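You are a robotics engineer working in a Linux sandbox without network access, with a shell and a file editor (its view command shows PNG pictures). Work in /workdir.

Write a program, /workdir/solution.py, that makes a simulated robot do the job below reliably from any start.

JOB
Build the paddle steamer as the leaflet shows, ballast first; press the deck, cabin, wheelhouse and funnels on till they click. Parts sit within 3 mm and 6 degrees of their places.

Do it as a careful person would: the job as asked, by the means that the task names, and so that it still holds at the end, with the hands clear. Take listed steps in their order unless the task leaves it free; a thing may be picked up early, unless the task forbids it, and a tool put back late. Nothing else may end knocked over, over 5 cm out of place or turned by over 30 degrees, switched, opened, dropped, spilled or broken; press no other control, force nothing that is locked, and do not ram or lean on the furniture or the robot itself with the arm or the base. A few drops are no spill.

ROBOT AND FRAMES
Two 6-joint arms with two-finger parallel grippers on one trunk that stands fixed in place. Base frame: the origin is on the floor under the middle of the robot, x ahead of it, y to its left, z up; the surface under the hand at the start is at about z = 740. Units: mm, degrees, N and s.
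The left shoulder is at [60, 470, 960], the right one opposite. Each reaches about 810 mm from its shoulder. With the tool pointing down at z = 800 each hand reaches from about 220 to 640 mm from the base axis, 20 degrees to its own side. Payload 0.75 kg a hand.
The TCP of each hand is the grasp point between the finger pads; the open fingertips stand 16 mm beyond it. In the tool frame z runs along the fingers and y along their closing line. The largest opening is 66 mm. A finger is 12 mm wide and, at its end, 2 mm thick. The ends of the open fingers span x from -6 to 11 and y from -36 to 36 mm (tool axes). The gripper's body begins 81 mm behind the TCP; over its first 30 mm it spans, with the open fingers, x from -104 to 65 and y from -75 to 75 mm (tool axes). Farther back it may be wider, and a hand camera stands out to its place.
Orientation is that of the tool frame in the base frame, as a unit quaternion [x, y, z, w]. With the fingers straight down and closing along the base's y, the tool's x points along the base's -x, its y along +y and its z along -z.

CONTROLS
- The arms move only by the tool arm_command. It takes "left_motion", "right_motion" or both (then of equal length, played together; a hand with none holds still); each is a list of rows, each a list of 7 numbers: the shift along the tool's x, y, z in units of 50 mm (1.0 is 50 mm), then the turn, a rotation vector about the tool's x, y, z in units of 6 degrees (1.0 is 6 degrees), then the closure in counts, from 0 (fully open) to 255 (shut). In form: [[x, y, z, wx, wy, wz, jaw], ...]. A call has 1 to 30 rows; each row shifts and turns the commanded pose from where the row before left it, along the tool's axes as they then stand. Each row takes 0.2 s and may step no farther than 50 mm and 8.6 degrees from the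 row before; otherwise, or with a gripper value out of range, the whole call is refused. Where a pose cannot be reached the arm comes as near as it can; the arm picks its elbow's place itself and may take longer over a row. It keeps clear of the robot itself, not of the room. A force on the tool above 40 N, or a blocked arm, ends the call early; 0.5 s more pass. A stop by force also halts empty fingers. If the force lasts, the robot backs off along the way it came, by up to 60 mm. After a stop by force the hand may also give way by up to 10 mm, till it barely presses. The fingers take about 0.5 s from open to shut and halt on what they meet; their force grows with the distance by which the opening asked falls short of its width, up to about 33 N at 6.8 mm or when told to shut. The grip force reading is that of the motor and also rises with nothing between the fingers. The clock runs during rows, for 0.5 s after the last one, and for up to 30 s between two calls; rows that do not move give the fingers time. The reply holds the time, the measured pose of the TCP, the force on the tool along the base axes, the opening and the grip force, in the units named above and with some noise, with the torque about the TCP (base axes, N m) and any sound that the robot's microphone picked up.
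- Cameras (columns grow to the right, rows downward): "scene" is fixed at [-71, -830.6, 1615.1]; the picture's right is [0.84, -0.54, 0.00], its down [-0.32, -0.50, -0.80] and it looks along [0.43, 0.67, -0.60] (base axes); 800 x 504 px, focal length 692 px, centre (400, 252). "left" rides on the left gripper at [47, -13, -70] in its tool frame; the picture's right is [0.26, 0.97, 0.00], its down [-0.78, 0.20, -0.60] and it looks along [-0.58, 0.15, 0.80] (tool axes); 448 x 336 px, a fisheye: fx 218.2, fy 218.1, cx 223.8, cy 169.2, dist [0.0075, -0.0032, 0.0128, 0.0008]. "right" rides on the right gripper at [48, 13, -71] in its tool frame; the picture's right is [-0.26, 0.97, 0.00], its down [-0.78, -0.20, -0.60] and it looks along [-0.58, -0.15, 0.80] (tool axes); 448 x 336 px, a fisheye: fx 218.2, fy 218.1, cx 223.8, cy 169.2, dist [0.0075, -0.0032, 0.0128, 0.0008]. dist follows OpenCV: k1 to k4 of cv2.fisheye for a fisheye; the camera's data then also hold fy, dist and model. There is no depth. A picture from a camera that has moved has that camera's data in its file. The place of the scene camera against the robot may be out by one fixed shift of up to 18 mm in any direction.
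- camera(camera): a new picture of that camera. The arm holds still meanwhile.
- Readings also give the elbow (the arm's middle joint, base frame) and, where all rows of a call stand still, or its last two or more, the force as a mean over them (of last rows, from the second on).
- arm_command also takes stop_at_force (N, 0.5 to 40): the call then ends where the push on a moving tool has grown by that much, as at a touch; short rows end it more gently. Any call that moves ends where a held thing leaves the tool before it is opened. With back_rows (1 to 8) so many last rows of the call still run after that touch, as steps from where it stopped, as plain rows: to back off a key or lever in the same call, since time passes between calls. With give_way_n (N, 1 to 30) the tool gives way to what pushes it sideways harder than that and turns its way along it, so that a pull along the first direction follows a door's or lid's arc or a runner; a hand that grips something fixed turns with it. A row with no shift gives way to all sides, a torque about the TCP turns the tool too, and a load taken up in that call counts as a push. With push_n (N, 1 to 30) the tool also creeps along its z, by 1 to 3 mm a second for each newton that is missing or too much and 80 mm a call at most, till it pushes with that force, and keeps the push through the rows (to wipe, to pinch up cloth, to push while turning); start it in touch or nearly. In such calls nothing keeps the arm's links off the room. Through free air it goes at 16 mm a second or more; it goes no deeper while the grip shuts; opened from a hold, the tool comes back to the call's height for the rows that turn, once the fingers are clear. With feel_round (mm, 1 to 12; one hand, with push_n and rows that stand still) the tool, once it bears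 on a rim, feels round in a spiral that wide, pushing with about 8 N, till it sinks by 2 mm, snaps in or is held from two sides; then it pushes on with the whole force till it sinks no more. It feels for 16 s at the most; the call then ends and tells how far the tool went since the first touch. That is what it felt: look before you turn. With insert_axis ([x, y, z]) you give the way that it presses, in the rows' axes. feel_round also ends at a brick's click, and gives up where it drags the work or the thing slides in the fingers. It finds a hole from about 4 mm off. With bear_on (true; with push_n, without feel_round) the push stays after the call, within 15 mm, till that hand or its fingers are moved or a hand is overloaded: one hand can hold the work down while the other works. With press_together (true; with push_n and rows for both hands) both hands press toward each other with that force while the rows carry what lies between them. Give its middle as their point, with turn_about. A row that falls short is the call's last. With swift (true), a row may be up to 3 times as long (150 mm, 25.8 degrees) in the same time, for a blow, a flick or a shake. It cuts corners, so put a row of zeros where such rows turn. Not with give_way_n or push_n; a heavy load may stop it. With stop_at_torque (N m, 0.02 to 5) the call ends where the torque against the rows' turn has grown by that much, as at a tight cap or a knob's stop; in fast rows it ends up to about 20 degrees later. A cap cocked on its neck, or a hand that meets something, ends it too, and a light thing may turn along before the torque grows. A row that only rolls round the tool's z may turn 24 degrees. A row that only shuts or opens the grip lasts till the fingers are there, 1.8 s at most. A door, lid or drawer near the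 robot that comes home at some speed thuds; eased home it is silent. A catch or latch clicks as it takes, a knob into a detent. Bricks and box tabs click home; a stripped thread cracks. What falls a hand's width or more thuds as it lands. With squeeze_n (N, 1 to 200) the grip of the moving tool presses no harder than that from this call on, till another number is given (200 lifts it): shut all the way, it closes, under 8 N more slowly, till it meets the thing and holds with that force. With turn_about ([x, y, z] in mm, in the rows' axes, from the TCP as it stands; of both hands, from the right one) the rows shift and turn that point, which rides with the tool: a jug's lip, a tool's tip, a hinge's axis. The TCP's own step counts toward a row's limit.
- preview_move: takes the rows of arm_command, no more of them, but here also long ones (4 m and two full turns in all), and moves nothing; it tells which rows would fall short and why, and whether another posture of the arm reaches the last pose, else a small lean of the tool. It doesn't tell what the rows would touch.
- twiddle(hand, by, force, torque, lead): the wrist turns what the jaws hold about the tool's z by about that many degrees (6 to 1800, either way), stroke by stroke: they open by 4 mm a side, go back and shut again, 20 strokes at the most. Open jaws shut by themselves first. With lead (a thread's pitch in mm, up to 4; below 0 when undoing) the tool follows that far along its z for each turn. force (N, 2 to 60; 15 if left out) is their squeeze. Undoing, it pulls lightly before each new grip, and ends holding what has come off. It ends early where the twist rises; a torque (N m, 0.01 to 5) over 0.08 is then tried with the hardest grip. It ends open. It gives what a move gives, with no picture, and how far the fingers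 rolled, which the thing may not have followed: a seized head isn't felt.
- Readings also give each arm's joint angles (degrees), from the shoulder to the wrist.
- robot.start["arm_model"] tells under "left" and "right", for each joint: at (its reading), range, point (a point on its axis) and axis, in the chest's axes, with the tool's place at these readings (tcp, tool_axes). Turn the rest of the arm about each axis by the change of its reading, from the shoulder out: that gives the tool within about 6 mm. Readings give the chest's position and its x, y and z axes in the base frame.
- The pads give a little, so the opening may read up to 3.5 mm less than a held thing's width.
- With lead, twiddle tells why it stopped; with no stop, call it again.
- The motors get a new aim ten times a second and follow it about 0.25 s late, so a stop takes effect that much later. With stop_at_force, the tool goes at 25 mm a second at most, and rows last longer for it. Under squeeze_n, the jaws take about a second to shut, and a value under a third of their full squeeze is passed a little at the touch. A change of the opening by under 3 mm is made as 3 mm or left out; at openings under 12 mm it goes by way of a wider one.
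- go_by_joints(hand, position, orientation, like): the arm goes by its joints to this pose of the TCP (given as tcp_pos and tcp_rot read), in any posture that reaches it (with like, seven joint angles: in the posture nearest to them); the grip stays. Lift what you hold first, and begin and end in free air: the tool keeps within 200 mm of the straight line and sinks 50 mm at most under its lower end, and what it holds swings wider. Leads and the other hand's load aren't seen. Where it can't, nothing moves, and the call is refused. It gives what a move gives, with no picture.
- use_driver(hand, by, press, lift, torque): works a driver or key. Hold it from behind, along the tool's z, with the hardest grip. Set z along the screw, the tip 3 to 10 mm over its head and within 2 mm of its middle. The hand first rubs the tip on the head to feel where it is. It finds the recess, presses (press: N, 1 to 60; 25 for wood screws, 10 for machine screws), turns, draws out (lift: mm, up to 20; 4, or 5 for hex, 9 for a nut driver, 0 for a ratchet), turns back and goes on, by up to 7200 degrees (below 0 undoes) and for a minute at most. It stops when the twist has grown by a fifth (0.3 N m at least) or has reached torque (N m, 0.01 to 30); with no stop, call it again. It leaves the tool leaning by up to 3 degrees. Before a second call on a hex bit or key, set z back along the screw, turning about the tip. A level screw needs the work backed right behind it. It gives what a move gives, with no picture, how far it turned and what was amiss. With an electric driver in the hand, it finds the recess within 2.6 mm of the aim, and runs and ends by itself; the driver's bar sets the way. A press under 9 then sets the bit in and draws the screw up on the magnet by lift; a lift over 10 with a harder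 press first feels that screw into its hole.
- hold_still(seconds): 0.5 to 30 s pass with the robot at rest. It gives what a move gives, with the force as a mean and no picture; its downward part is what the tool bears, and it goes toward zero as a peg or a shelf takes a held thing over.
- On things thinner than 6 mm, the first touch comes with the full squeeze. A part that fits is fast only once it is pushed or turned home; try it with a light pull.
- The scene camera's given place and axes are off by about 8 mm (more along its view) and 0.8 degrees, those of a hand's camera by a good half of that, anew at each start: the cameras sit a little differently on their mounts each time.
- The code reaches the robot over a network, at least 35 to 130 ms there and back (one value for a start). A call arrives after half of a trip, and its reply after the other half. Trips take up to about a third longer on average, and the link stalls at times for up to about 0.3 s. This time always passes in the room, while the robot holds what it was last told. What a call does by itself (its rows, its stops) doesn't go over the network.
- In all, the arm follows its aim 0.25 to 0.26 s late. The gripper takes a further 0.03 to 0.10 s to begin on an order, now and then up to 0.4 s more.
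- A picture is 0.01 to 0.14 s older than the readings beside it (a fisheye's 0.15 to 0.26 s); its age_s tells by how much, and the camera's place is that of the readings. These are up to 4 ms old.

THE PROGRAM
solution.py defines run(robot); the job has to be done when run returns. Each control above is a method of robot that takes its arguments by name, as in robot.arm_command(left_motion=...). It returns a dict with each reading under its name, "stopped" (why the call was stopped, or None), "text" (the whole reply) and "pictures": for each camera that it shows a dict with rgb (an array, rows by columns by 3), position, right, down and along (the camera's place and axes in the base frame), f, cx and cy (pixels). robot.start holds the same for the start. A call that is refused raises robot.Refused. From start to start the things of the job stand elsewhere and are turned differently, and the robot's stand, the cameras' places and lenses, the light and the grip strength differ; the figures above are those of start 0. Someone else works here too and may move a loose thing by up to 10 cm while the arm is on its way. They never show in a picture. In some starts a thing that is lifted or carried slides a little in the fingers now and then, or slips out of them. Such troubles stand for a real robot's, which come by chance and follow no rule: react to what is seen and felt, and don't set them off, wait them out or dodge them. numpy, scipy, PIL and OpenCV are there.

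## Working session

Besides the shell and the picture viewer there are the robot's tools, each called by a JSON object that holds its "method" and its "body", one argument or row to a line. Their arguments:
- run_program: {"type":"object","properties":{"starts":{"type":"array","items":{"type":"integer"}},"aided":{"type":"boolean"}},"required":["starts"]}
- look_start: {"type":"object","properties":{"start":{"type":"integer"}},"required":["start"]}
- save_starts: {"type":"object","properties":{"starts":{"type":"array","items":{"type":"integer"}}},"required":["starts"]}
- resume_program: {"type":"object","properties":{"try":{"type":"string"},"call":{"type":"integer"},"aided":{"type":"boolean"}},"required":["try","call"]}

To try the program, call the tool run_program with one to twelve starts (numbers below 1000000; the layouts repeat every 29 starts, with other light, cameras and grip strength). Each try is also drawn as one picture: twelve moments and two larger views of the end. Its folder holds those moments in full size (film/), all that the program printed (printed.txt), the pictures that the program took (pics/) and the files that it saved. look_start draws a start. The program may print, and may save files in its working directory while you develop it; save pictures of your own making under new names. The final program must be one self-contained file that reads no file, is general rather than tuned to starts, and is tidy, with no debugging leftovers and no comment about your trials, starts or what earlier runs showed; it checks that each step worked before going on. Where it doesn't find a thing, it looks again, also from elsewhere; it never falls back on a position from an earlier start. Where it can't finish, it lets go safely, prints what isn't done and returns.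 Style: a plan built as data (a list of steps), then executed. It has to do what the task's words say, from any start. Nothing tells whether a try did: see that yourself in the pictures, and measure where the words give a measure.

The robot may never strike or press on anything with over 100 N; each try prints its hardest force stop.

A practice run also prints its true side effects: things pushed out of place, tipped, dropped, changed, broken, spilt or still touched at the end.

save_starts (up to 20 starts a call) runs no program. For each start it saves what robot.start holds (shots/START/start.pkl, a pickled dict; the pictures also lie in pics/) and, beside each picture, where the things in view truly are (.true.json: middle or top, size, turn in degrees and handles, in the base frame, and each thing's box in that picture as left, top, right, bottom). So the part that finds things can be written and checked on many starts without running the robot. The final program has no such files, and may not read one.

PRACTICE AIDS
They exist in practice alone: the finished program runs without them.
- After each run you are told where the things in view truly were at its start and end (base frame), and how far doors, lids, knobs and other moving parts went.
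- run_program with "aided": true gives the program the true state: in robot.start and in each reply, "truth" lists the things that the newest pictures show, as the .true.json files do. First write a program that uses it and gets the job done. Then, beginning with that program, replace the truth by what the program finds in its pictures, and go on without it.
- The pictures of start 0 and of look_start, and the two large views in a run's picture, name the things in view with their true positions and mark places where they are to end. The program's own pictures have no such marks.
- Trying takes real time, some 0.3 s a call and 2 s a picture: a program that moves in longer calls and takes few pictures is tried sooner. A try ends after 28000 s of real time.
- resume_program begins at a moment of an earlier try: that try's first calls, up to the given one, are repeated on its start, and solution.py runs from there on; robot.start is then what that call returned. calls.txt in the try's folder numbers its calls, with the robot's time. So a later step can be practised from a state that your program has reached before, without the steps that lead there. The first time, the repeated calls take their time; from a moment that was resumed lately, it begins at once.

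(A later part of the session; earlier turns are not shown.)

```bash
cd /workdir; ls; wc -l src/*.py dev/*.py; cat build.py; cat src/a_geom.py src/b_shape.py
```

```text
allt.pkl
build.py
dev
mont.py
pics
runs
shots
solution.py
src
start0
tab.py
v
    89 src/a_geom.py
   109 src/b_shape.py
   145 src/c_parts.py
   243 src/d_view.py
    69 src/e_fit.py
    58 src/f_search.py
   187 src/g_arm.py
   114 src/h_room.py
   118 src/j_scan.py
    73 src/k_ways.py
   164 src/l_survey.py
   159 src/m_grips.py
    23 dev/back0.py
    65 dev/boot.py
    36 dev/cal0.py
    26 dev/colstat.py
    21 dev/core.py
     6 dev/count.py
    16 dev/crops.py
    96 dev/ex.py
    20 dev/fake.py
    49 dev/fitfinger.py
    74 dev/fitp.py
    10 dev/fr0.py
    16 dev/fr1.py
    18 dev/gauge.py
    35 dev/kin0.py
    31 dev/ld.py
    51 dev/pg0.py
    80 dev/pmodels.py
    23 dev/rect.py
    17 dev/s0.py
    29 dev/sc0.py
     6 dev/show.py
    19 dev/t_servo.py
    16 dev/t_step.py
    14 dev/t_survey.py
    18 dev/viz.py
  2343 total
import glob,sys
src='\n\n'.join(open(f).read().strip('\n')+'\n' for f in sorted(glob.glob('/workdir/src/[a-z]_*.py')))
for extra in sys.argv[1:]: src+='\n\n'+open(f'/workdir/dev/{extra}.py').read()
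open('/workdir/solution.py','w').write(src)
"""Builds the toy paddle steamer with two arms and their hand cameras.

Parts are found by colour, located by fitting 3D models to the edges in the pictures,
and fitted together under visual control. Lengths are in mm, angles in degrees.
"""
import itertools
from dataclasses import dataclass, field

import cv2
import numpy as np
from scipy.optimize import least_squares
from scipy.spatial import ConvexHull, cKDTree
from scipy.spatial.transform import Rotation

# ---------------------------------------------------------------- poses (4 x 4 matrices)

X, Y, Z = np.eye(3)


def unit(v):
    v = np.asarray(v, float)
    return v / (np.linalg.norm(v, axis=-1, keepdims=True) + 1e-12)


def turn(vector):
    """Rotation matrix of a rotation vector in degrees."""
    return cv2.Rodrigues(np.radians(np.asarray(vector, float)))[0]


def turns(axis, angles):
    """Rotation matrices about one unit axis, for an array of angles."""
    cross, angles = np.cross(np.eye(3), axis), np.radians(angles)[..., None, None]
    return np.eye(3) + np.sin(angles) * cross + (1 - np.cos(angles)) * (cross @ cross)


def turn_vector(matrix):
    return Rotation.from_matrix(matrix[..., :3, :3]).as_rotvec(degrees=True)


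def pose(position=(0, 0, 0), rotation=np.eye(3)):
    result = np.zeros(np.broadcast_shapes(np.shape(position)[:-1], np.shape(rotation)[:-2]) + (4, 4))
    result[..., :3, :3], result[..., :3, 3], result[..., 3, 3] = rotation, position, 1
    return result


def spin(vector):
    return pose(rotation=turn(vector))


def inverse(frame):
    return np.linalg.inv(frame)


def apply(frame, points):
    """The points as the frame places them; for a stack of frames, one set of points each."""
    origin = frame[:3, 3] if frame.ndim == 2 else frame[..., None, :3, 3]
    return np.asarray(points, float) @ frame[..., :3, :3].swapaxes(-1, -2) + origin


def shifted(frame, shift):
    return pose(frame[..., :3, 3] + shift, frame[..., :3, :3])


def nudged(frame, change):
    """The frame shifted by change[:3] and turned about its own origin by change[3:], in the outer axes."""
    return pose(frame[:3, 3] + change[:3], turn(change[3:]) @ frame[:3, :3])


def difference(frame, reference):
    """The change for which nudged(reference, change) is the frame."""
    return np.concatenate([(frame - reference)[..., :3, 3], turn_vector(frame @ inverse(reference))], -1)


def angle_between(a, b):
    return np.degrees(np.arccos(np.clip((unit(a) * unit(b)).sum(-1), -1, 1)))


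def swing(a, b):
    """The shortest rotation that takes direction a to direction b."""
    axis = np.cross(a, b)
    if np.linalg.norm(axis) < 1e-9:
        axis = np.cross(a, X if abs(unit(a)[0]) < 0.9 else Y)
    return turn(unit(axis) * angle_between(a, b))


def heading(vector):
    return np.degrees(np.arctan2(vector[1], vector[0]))


# ---------------------------------------------------------------- shapes


@dataclass
class Loft:
    """A solid skinned over closed rings of points, from bottom to top, each ring anticlockwise."""
    rings: np.ndarray
    colour: object          # a name, or a function of the band and the sector
    closed: bool = False    # the last ring joins the first, as in a tube

    def moved(self, frame):
        return Loft(apply(frame, self.rings), self.colour, self.closed)

    def faces(self):
        """Yields the corners (as indices into the rings' points) and the colour of each quadrilateral."""
        count, size = self.rings.shape[:2]
        paint = self.colour if callable(self.colour) else lambda band, sector: self.colour
        for band in range(count if self.closed else count - 1):
            low, high = band * size, (band + 1) % count * size
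            for i in range(size):
                j = (i + 1) % size
                yield (low + i, low + j, high + j, high + i), paint(band, i)
        if not self.closed:
            for i in range(1, size - 1, 2):
                fan = np.array([0, i, i + 1, min(i + 2, size - 1)])
                yield tuple(fan[::-1]), paint(0, 0)
                yield tuple(fan + (count - 1) * size), paint(count - 2, 0)


def stack(levels, colour, closed=False):
    """A loft from (outline, height) pairs."""
    return Loft(np.array([np.c_[outline, np.full(len(outline), z)] for outline, z in levels], float), colour, closed)


def rectangle(length, width, x=0, y=0):
    return np.array([[1, 1], [-1, 1], [-1, -1], [1, -1]]) * [length / 2, width / 2] + [x, y]


def block(length, width, z0, z1, colour, x=0, y=0):
    outline = rectangle(length, width, x, y)
    return stack([(outline, z0), (outline, z1)], colour)


def lathe(profile, colour, x=0, y=0, closed=False, sides=24):
    """A round solid from (radius, height) pairs."""
    angles = np.arange(sides) * 2 * np.pi / sides
    circle = np.c_[np.cos(angles), np.sin(angles)] * (1 + (np.pi / sides) ** 2 / 4)
    return stack([(circle * radius + [x, y], z) for radius, z in profile], colour, closed)


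def tube(outer, inner, z0, z1, colour, x=0, y=0):
    return lathe([(outer, z0), (outer, z1), (inner, z1), (inner, z0)], colour, x, y, closed=True)


def inset(outline, distance):
    along = unit(np.roll(outline, -1, 0) - outline)
    after = np.c_[-along[:, 1], along[:, 0]]
    before = np.roll(after, 1, 0)
    return outline + distance * (before + after) / (1 + (before * after).sum(1, keepdims=True))


class Shape:
    """The faces of some lofts, and points along every edge that can show in a picture."""

    def __init__(self, lofts, spacing=1.5):
        self.lofts = lofts
        quads, colours, edges, offset = [], [], {}, 0
        for loft in lofts:
            for corners, colour in loft.faces():
                corners = [offset + corner for corner in corners]
                for a, b in zip(corners, corners[1:] + corners[:1]):
                    if a != b:
                        edges.setdefault((min(a, b), max(a, b)), []).append(len(quads))
                quads.append(corners)
                colours.append(colour)
            offset += loft.rings.shape[0] * loft.rings.shape[1]
        self.corners = np.vstack([loft.rings.reshape(-1, 3) for loft in lofts])
        self.quad_corners = np.array(quads)
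        self.quads = self.corners[self.quad_corners]
        self.colours = np.array(colours)
        diagonals = np.cross(self.quads[:, 2] - self.quads[:, 0], self.quads[:, 3] - self.quads[:, 1])
        self.normals, self.areas = unit(diagonals), np.linalg.norm(diagonals, axis=1) / 2
        self.middle = (self.corners.min(0) + self.corners.max(0)) / 2
        self.radius = np.linalg.norm(self.corners - self.middle, axis=1).max()

        ends, sides = np.array(list(edges)), np.array(list(edges.values()))
        bend = (self.normals[sides[:, 0]] * self.normals[sides[:, 1]]).sum(1)
        painted = self.colours[sides[:, 0]] != self.colours[sides[:, 1]]
        run = self.corners[ends[:, 1]] - self.corners[ends[:, 0]]
        length = np.linalg.norm(run, axis=1)
        count = np.where((bend < 0.9999) | painted, np.maximum(1, np.round(length / spacing)), 0).astype(int)
        edge = np.repeat(np.arange(len(ends)), count)
        self.fraction = (np.concatenate([np.arange(n) for n in count]) + 0.5) / count[edge]
        self.ends, self.sides = ends[edge], sides[edge]
        self.points = self.corners[self.ends[:, 0]] + run[edge] * self.fraction[:, None]
        self.steps = run[edge] / count[edge, None]
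        self.painted = painted[edge]
        self.sharp = (bend[edge] < 0.6) | self.painted

    def skin(self, spacing):
        """Points spread over the faces."""
        points = []
        for a, b, c, d in self.quads:
            nu = int(max(np.linalg.norm(b - a), np.linalg.norm(c - d)) / spacing) + 1
            nv = int(max(np.linalg.norm(d - a), np.linalg.norm(c - b)) / spacing) + 1
            u, v = np.arange(nu)[:, None, None] / nu, np.arange(nv)[None, :, None] / nv
            points.append(((a + (b - a) * u) * (1 - v) + (d + (c - d) * u) * v).reshape(-1, 3))
        return np.vstack(points)
```

```bash
cd /workdir; cat src/c_parts.py src/d_view.py
```

```text
# ---------------------------------------------------------------- the parts
# Every part has its own axes: x toward the bow, z up from its foot (the deck's from its top face).

HALF_PLAN = [(107, 7), (90, 23.6), (69, 36), (45, 43.5), (19, 46), (-107, 46)]
PLAN = np.array(HALF_PLAN + [(x, -y) for x, y in HALF_PLAN[::-1]], float)
BALLAST_BAYS = (-63, 10)
AXLE = (-141, 0, 29.6)
RIM, FLOOR, DECK, ROOF = 34.1, 2.5, 37.1, 29.2
BOARD = 8


def decal(outline, paint, normal, at):
    return stack([(outline, -0.3), (outline, 0.05)], paint).moved(pose(at, np.c_[np.cross(Z, normal), Z, normal]))


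def hull_lofts():
    inner = inset(PLAN, 3.5)
    lofts = [stack([(PLAN * [0.955, 0.85], 0), (PLAN, 22), (PLAN, RIM), (inner, RIM), (inset(PLAN, 4.1), FLOOR)], "red")]
    for x in BALLAST_BAYS:
        outer, inner = rectangle(36.2, 26.2, x), rectangle(32.4, 22.4, x)
        lofts.append(stack([(outer, FLOOR), (outer, 9), (inner, 9), (inner, FLOOR)], "red", closed=True))
    profile = [(-155, 41), (-148.1, 41), (-144.8, 35), (-144.7, 27), (-137.3, 27), (-137.2, 35), (-133.9, 41),
               (-127.1, 41), (-121.1, 27), (-107, 27)]
    for y in (33, -33):
        rings = [[(x, y + 2.85, z), (x, y - 2.85, z), (x, y - 2.85, 13), (x, y + 2.85, 13)] for x, z in profile]
        lofts.append(Loft(np.array(rings), "red"))
    return lofts


def deck_lofts():
    lofts = [stack([(PLAN, -3), (PLAN, 0)], "tan"), block(80.3, 38.3, 0, 16, "tan", -24), tube(8.1, 5.7, 0, 16, "tan", 78)]
    for side in (1, -1):
        lofts.append(lathe([(4.3, 0), (4.3, 14.3), (3, 16.2)], "tan", -88, 24 * side, sides=16))
        lofts.append(tube(13, 11.2, 0, 6.6, "tan", 44, 22 * side))
    return lofts


def cabin_lofts():
    lofts = [block(88, 45.5, 0, ROOF, "white"), block(20.3, 28.3, ROOF, 38.5, "white", 28.3)]
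    lofts += [lathe([(6.35, ROOF), (6.35, 42.2), (5.15, 44)], "white", x) for x in (-31.2, -4)]
    porthole = lathe([(4.5, 0)], "glass", sides=12).rings[0, :, :2]
    return lofts + [decal(porthole, "glass", side * Y, (k * 22.1, side * 22.75, 13.8))
                    for side in (1, -1) for k in (-1.5, -0.5, 0.5, 1.5)]


def wheelhouse_lofts():
    lofts = [block(27.4, 35.5, 0, 27, "blue"), block(31, 39, 27, 30, "blue")]
    for side in (1, -1):
        lofts.append(decal(rectangle(19.9, 10.6), "pane", side * Y, (0, side * 17.75, 15.6)))
        lofts += [decal(rectangle(12.4, 10.6), "pane", side * X, (side * 13.7, y, 15.6)) for y in (9.2, -9.2)]
    return lofts


def wheel_lofts():
    """The wheel's z is its axle, and its origin the middle."""
    lofts = [lathe([(25.2, -22), (25.2, 22)], "yellow"), lathe([(2.6, -39.2), (2.6, 39.2)], "steel", sides=12)]
    for low, high, radius, sides in ((22, 25.3, 26, 36), (25.3, 28.7, 5.8, 12)):
        lofts += [lathe([(radius, z0), (radius, z1)], "yellow", sides=sides) for z0, z1 in ((low, high), (-high, -low))]
    return lofts


def lifebuoy_lofts():
    profile = [(10.3 + 4.7 * np.sin(angle), 4.9 - 4.9 * np.cos(angle)) for angle in np.arange(12) * np.pi / 6]
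    return [lathe(profile, "buoy", closed=True)]


def pennant_lofts():
    flag = np.array([(5.5, 3.3), (29.5, 12.6), (5.5, 20.2)])
    return [tube(6, 4.2, 0, 21.8, "red"), stack([(flag, -1), (flag, 1)], "red").moved(spin(Z * 180) @ spin(X * 90))]


# Levels of a finger along the tool's z: z, its x from and to, and its y from and to beyond half the opening.
FINGER = np.array([
    [-81, -20, 18.5, 8.1, 27.2], [-58.7, -19.5, 18.6, 8, 27.1], [-55.5, -26.1, 24.4, 7.6, 26.9],
    [-50.2, -26.5, 27.2, 7, 26.4], [-45.2, -24.2, 26.7, 6.3, 25.9], [-35.1, -20.4, 18.4, 5.2, 24.6],
    [-10, -11.4, 13.3, 2.75, 13.9], [16, -1.5, 8.4, -0.1, 1.7]])


def fingers(opening, spare=0.0):
    levels = FINGER + np.array([0, -spare, spare, opening / 2 - spare, opening / 2 + spare])
    return Shape([Loft(np.array([[(x1, s * y1, z), (x0, s * y1, z), (x0, s * y0, z), (x1, s * y0, z)][::s]
                                 for z, x0, x1, y0, y1 in levels]), "finger") for s in (1, -1)], 2)


@dataclass
class Kind:
    name: str
    lofts: list
    paint: str
    rests: tuple = ((0, 0, 0),)     # the turns in which it can lie on a table, the usual one first
    folds: int = 1                  # how often it repeats round its z; 0 if it is round
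    flips: bool = False             # it is the same upside down
    count: int = 1                  # how many of them the boat has
    least: float = 0.95             # the score that a close look at one has to reach
    platform: tuple = None          # the outline and height of a level face on which other things can lie
    foot: float = 0                 # how far it reaches down beyond what shows of it

    def __post_init__(self):
        self.shape = Shape(self.lofts, np.clip(np.ptp(self.lofts[0].rings[..., 0]) / 80, 1.2, 4))
        self.skin = np.vstack([self.shape.skin(3 + self.shape.radius / 40), self.shape.corners])
        self.skin = self.skin[np.unique(np.round(self.skin / 2.5), axis=0, return_index=True)[1]]
        self.bulk = ConvexHull(self.shape.corners).area / 4         # the mean area of its shadow

    def lowest(self, frame):
        return apply(frame, self.shape.corners)[:, 2].min() - self.foot

    def middle(self, frame):
        return apply(frame, self.shape.middle)

    def resting(self, rotation, spot):
        """Its pose in that attitude, with its middle over the spot and its lowest point at the spot's height."""
        frame = pose(rotation=rotation)
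        return shifted(frame, spot - np.r_[self.middle(frame)[:2], self.lowest(frame)])

    def twins(self, steps=24):
        """The turns that leave it looking the same."""
        count, middle = self.folds or steps, pose(self.shape.middle * Z)
        return np.array([spin(Z * 360 * k / count) @ middle @ spin(X * flip) @ inverse(middle)
                         for flip in (0, 180)[:1 + self.flips] for k in range(count)])


UPRIGHT, ON_SIDE, ON_END, INVERTED = (0, 0, 0), (90, 0, 0), (0, 90, 0), (180, 0, 0)
KINDS = {kind.name: kind for kind in [
    Kind("board", [block(260, 320, 0, BOARD, "teal")], "teal", folds=2, platform=(rectangle(260, 320), BOARD)),
    Kind("leaflet", [block(1.5, 420, 0, 297, "white").moved(spin(Y * 27))], "white"),
    Kind("hull", hull_lofts(), "red", platform=(inset(PLAN, 4), FLOOR)),
    Kind("ballast", [block(29.8, 19.8, 0, 20.3, "steel")], "steel", (UPRIGHT, ON_END), folds=2, flips=True, count=2),
    Kind("wheel", wheel_lofts(), "yellow", (ON_SIDE, (30, 0, 0)), folds=0, flips=True),
    Kind("deck", deck_lofts(), "tan", least=1.2, platform=(PLAN, 0), foot=7),
    Kind("barrel", [lathe([(8.95, 0), (10.1, 8.7), (10.1, 10.9), (10.1, 17.1), (10.1, 19.3), (8.95, 28)],
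                          lambda band, sector: "hoop" if band in (1, 3) else "green")],
         "green", (UPRIGHT, ON_SIDE), folds=0, flips=True, count=2),
    Kind("lifebuoy", lifebuoy_lofts(), "buoy", folds=0, flips=True, count=2),
    Kind("cabin", cabin_lofts(), "white", (UPRIGHT, ON_SIDE, (-90, 0, 0)), least=1.2,
         platform=(rectangle(88, 45.5), ROOF)),
    Kind("funnel", [lathe([(7.4, 15), (7.4, 0), (10, 0), (10, 35.6), (6.7, 35.6), (6.7, 43.5), (5.25, 46)], "yellow")],
         "yellow", (UPRIGHT, ON_SIDE, INVERTED), folds=0, count=2),
    Kind("wheelhouse", wheelhouse_lofts(), "blue", (UPRIGHT, (86, 0, 0), (0, 86, 0), INVERTED), folds=2),
    Kind("mast", [lathe([(4.5, 0), (4.5, 16), (6, 16), (6, 70.3), (2.9, 70.3), (2.9, 94.5), (1.9, 96)], "brown")],
         "brown", (UPRIGHT, ON_SIDE), folds=0),
    Kind("funnel top", [lathe([(8.4, 7), (8.4, 0), (11, 0), (11, 15), (8.4, 15), (8.4, 8)], "black")],   # its bore looks dark
         "black", (UPRIGHT, ON_SIDE), folds=0, flips=True, count=2),
    Kind("pennant", pennant_lofts(), "red", (UPRIGHT, INVERTED, (82, -8.4, 8.4), (-82, -8.4, -8.4))),
]}

# ---------------------------------------------------------------- pictures and edge fitting


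# The ranges of hue, saturation and value in which each paint shows.
PAINTS = {
    "red": ((-25, 15), (0.25, 2), (0.08, 2)),
    "orange": ((14, 35), (0.52, 2), (0.3, 2)),
    "brown": ((18, 42), (0.56, 2), (0.1, 0.55)),
    "tan": ((27, 54), (0.12, 0.85), (0.15, 2)),
    "yellow": ((42.5, 75), (0.6, 2), (0.15, 2)),
    "glare": ((51, 75), (0.33, 2), (0.75, 2)),
    "green": ((105, 163), (0.24, 2), (0.12, 2)),
    "teal": ((164, 195), (0.25, 2), (0.1, 2)),
    "blue": ((194, 232), (0.34, 2), (0.12, 2)),
    "pane": (None, (-1, 0.6), (0.2, 2)),
    "hoop": (None, (-1, 2), (-1, 0.33)),
    "glass": ((140, 225), (0.12, 2), (0.08, 2)),
    "white": (None, (-1, 0.25), (0.3, 2)),
    "steel": (None, (-1, 0.2), (0.2, 2)),
    "black": (None, (-1, 2), (-1, 0.2)),
    "finger": (None, (-1, 2), (-1, 0.3)),
}


def camera_pose(picture):
    axes = np.array([picture["right"], picture["down"], picture["along"]]).T
    return pose(picture["position"], Rotation.from_matrix(axes).as_matrix())


class View:
    """One picture with its lens, and the camera's pose in the room (x right, y down, z along)."""

    def __init__(self, picture, gains=1):
        self.raw = picture["rgb"]
        self.develop(gains)
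        self.fingers = []
        self.focal = np.array([picture["f"], picture.get("fy", picture["f"])])
        self.centre = np.array([picture["cx"], picture["cy"]])
        self.fisheye = picture.get("dist")
        self.frame = np.eye(4)
        self.size = np.array(self.rgb.shape[1::-1])
        self.open = np.ones(self.rgb.shape[:2], np.float32)     # where no finger is in the way

    def develop(self, gains):
        self.rgb = np.ascontiguousarray(self.raw * gains, np.float32)
        self.hsv = cv2.split(cv2.cvtColor(cv2.GaussianBlur(self.rgb, (3, 3), 0.7) / 255, cv2.COLOR_RGB2HSV))
        self.maps = {}

    @property
    def eye(self):
        return self.frame[:3, 3]

    def place(self, frame, shape, tool):
        """Sets the camera's pose, and the shape and pose of the fingers before it."""
        self.frame, self.fingers = frame, [(shape, tool)]
        share = np.linspace(0, 1, 6)[:, None, None, None]
        borders = shape.quads + (np.roll(shape.quads, -1, 1) - shape.quads) * share
        self.open = self.shows(np.indices(self.size).T, 1).astype(np.float32, order="C")
        self.open[-36:] = 0
        for border in self.project(apply(tool, borders.transpose(1, 2, 0, 3).reshape(len(shape.quads), -1, 3))):
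            cv2.fillPoly(self.open, [np.round(border).astype(np.int32)], 0)
        self.open = cv2.erode(self.open, np.ones((3, 3)))

    def like(self, paint):
        """For each pixel, how well it matches the paint (0 to 1)."""
        if paint == "buoy" and paint not in self.maps:
            near = cv2.dilate(self.like("orange"), np.ones((21, 21)))
            both = np.maximum(self.like("orange"), self.like("white") * near)
            self.maps[paint] = cv2.morphologyEx(both, cv2.MORPH_CLOSE, np.ones((4, 4)))
        if paint not in self.maps:
            hues, *ranges = PAINTS[paint]
            inside = [np.minimum(c - low, high - c) / 0.1 for c, (low, high) in zip(self.hsv[1:], ranges)]
            if hues:
                inside.append(((hues[1] - hues[0]) / 2 - abs((self.hsv[0] - sum(hues) / 2 + 180) % 360 - 180)) / 6)
            self.maps[paint] = np.clip(0.5 + np.min(inside, 0), self.like("glare") if paint == "yellow" else 0, 1)
        return self.maps[paint]

    def crispness(self):
        """For each pixel, how sharp a change of colour runs through it (0 to 1)."""
        if "crisp" not in self.maps:
            self.maps["crisp"] = np.linalg.norm(grain(np.log(self.rgb + 25), 0.07), axis=2)
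        return self.maps["crisp"]

    def likeness(self, pixels, paints):
        """How well each row of pixels matches its own paint."""
        result = np.zeros(pixels.shape[:-1])
        for paint in set(paints) - {""}:
            result[paints == paint] = sample(self.like(paint), pixels[paints == paint])
        return result

    def _stretch(self, angle):
        return 1 + np.polyval([*self.fisheye[::-1], 0], angle * angle)

    def project(self, points):
        local = (points - self.eye) @ self.frame[:3, :3]
        if self.fisheye is None:
            scale = 1 / np.maximum(local[..., 2], 1e-3)
        else:
            off_axis = np.hypot(local[..., 0], local[..., 1]) + 1e-9
            angle = np.arctan2(off_axis, local[..., 2])
            scale = angle * self._stretch(np.minimum(angle, 1.3)) / off_axis
        return local[..., :2] * scale[..., None] * self.focal + self.centre

    def rays(self, pixels):
        plane = (np.asarray(pixels, float) - self.centre) / self.focal
        if self.fisheye is None:
            local = unit(np.concatenate([plane, np.ones_like(plane[..., :1])], -1))
        else:
            bent = np.linalg.norm(plane, axis=-1, keepdims=True) + 1e-9
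            angle = bent
            for _ in range(5):
                angle = bent / self._stretch(angle)
            local = np.concatenate([plane / bent * np.sin(angle), np.cos(angle)], -1)
        return local @ self.frame[:3, :3].T

    def on_level(self, pixels, height):
        """Where the pixels' rays come down to that height."""
        rays = self.rays(pixels)
        return self.eye + rays * ((height - self.eye[2]) / np.minimum(rays[..., 2:], -1e-3))

    def shows(self, pixels, margin=3):
        inside = ((pixels >= margin) & (pixels <= self.size - 1 - margin)).all(-1)
        if self.fisheye is not None:
            inside &= np.linalg.norm(pixels - self.centre, axis=-1) < self.size[0] / 2 + 8 - margin
        return inside


def sample(image, pixels):
    """The image's values at the pixels, interpolated."""
    flat = pixels.reshape(-1, 2).astype(np.float32)
    count = len(flat)
    grid = np.resize(flat if count else np.zeros((1, 2), np.float32), (count // 256 + 1, 256, 2))
    values = cv2.remap(image, grid, None, cv2.INTER_LINEAR, borderMode=cv2.BORDER_REPLICATE)
    return values.reshape(-1, *image.shape[2:])[:count].reshape(*pixels.shape[:-1], *image.shape[2:])


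def cast(eye, rays, solids):
    """Where unit rays first meet one of the solids, given as (shape, frame): distance, paint and normal."""
    distance, paints, normals = np.full(len(rays), np.inf), np.full(len(rays), "", "U6"), np.zeros((len(rays), 3))
    for shape, frame in solids:
        origin, local = apply(inverse(frame), eye), rays @ frame[:3, :3]
        reach = np.maximum(local @ (shape.middle - origin), 0)
        index = np.flatnonzero(np.linalg.norm(origin + local * reach[:, None] - shape.middle, axis=1) < shape.radius)
        if not len(index):
            continue
        depth = ((shape.quads[:, 0] - origin) * shape.normals).sum(1)
        front = np.flatnonzero(depth < 0)
        quads = shape.quads[front] - origin
        walls = np.cross(quads, np.roll(quads, -1, 1)).astype(np.float32)
        near = local[index].astype(np.float32)
        inside = near @ walls[:, 0].T <= 0
        for side in (1, 2, 3):
            inside &= near @ walls[:, side].T <= 0
        ray, face = np.nonzero(inside)
        ray, face = index[ray], front[face]
        hit = depth[face] / np.minimum((local[ray] * shape.normals[face]).sum(1), -1e-9)
        np.minimum.at(distance, ray, hit)
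        first = hit == distance[ray]
        paints[ray[first]] = shape.colours[face[first]]
        normals[ray[first]] = shape.normals[face[first]] @ frame[:3, :3].T
    return distance, paints, normals


class Edges:
    """Points on the visible edges of a shape, and the steps in the picture that may belong to them."""

    def __init__(self, view, shape, frame, others=(), limit=500):
        self.view = view
        rays = unit(shape.points - apply(inverse(frame), view.eye))
        facing = -np.einsum("nij,nj->ni", shape.normals[shape.sides], rays)
        usable = np.where(shape.sharp, facing.max(1) > 0.06, (facing > 0).sum(1) == 1)
        index = np.flatnonzero(usable & view.shows(view.project(apply(frame, shape.points))))
        stride = max(1.0, len(index) / limit)
        index = index[(np.arange(int(len(index) / stride)) * stride).astype(int)]
        face = shape.sides[index, facing[index].argmax(1)]
        steps = shape.steps[index] * stride
        across = unit(np.cross(steps, rays[index]))
        across *= np.sign((across * (shape.points[index] - shape.quads[face].mean(1))).sum(1, keepdims=True))

        points = apply(frame, shape.points[index])
        beside = points + 0.2 * across @ frame[:3, :3].T - view.eye
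        distance, behind, normals = cast(view.eye, unit(beside), [(shape, frame), *others, *view.fingers])
        beyond = distance - np.linalg.norm(beside, axis=1)
        own_normals = shape.normals[face] @ frame[:3, :3].T
        same = behind == shape.colours[face]
        flush = same & (beyond < 1) & ((normals * own_normals).sum(1) > 0.95)
        keep = (beyond > -1) & ~flush
        brighter = own_normals[:, 2] - normals[:, 2]
        self.index, self.points = index[keep], shape.points[index[keep]]
        self.paints, self.behind, self.same = shape.colours[face[keep]], behind[keep], same[keep]
        self.brighter = np.where(same & (abs(brighter) > 0.5), np.sign(brighter), 0)[keep]
        self.mirror = (self.paints == "steel") & (own_normals[keep, 2] < 0.7)

        points = points[keep]
        self.pixels = view.project(points)
        slope = (view.project(points[:, None] + 0.1 * np.eye(3)) - self.pixels[:, None]) / 0.1
        along = np.einsum("ni,nij->nj", steps[keep] @ frame[:3, :3].T, slope)
        normals = unit(along[:, ::-1] * [1, -1])
        pull = np.einsum("nij,nj->ni", slope, normals)
        sign = np.sign(((across[keep] @ frame[:3, :3].T) * pull).sum(1, keepdims=True))
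        self.normals, self.pull = normals * sign, pull * sign      # outward; pixels per mm along them
        self.lengths = np.minimum(np.linalg.norm(along, axis=1), 6)

        # Edges that run close together blur into one, and tell less.
        a, b = cKDTree(self.pixels).query_pairs(5, output_type="ndarray").T
        apart = abs(((self.pixels[a] - self.pixels[b]) * (self.normals[a] + self.normals[b]) / 2).sum(1))
        facing = (self.normals[a] * self.normals[b]).sum(1)
        apart = np.where(facing < -0.9, abs(((self.pixels[a] - self.pixels[b]) * self.normals[a]).sum(1)), apart)
        rivals = (facing < -0.9) | ((facing > 0.9) & (apart > 0.5))
        room = np.full(len(points), 5.0)
        np.minimum.at(room, np.r_[a[rivals], b[rivals]], np.tile(apart[rivals], 2))
        self.clarity = np.clip((room - 2) / 3, 0.12, 1)

    def search(self, reach, keep=4):
        """Finds the best steps along each normal: their offsets in pixels and their strengths (0 to 1)."""
        offsets = np.arange(-reach - 1.5, reach + 1.6, 0.5)
        line = self.pixels[:, None] + offsets[:, None] * self.normals[:, None]
        aside = (self.normals[:, ::-1] * [1, -1])[:, None]
        colour = sum(sample(self.view.rgb, line + k * aside) for k in (-1.2, 0, 1.2)) / 3
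        change = colour[:, 3:] + colour[:, 2:-1] - colour[:, 1:-2] - colour[:, :-3]
        level = 40 + (colour[:, 3:] + colour[:, :-3]).mean(2) / 2
        steep = np.linalg.norm(change, axis=2)
        before, here, after = steep[:, :-2], steep[:, 1:-1], steep[:, 2:]
        contrast = np.where((here >= before) & (here > after), here / level[:, 1:-1], 0)
        place = offsets[2:-3] + 0.25 + 0.25 * np.clip((after - before) / (2 * here - before - after + 1e-6), -1, 1)

        spots = self.pixels[:, None] + place[..., None] * self.normals[:, None]
        inner = self.view.likeness(spots - 1.7 * self.normals[:, None], self.paints)
        outer = self.view.likeness(spots + 1.7 * self.normals[:, None], self.paints)
        fitting = (0.1 + 0.9 * inner) * np.where(self.same[:, None], 0.2 + 0.8 * outer, 1 - 0.75 * outer)
        fitting[self.mirror] = 0.6
        fitting[self.brighter[:, None] * change[:, 1:-1].sum(2) > 0] *= 0.1
        strengths = fitting * contrast ** 2 / (contrast ** 2 + 0.2 ** 2)
        best = np.argsort(-strengths, axis=1)[:, :keep]
        self.offsets, self.strengths = np.take_along_axis(place, best, 1), np.take_along_axis(strengths, best, 1)
        return self

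    def match(self, motion, spread):
        """Shares each point, moved by so many pixels, out among its steps: the mean miss and its weight."""
        misses = self.offsets - motion[:, None]
        fits = self.strengths / (1 + (misses / spread) ** 2 / 3) ** 3
        total = fits.sum(1)
        return (fits * misses).sum(1) / (total + 1e-9), total * self.strengths.max(1) ** 0.5 / (total + 0.2)
```

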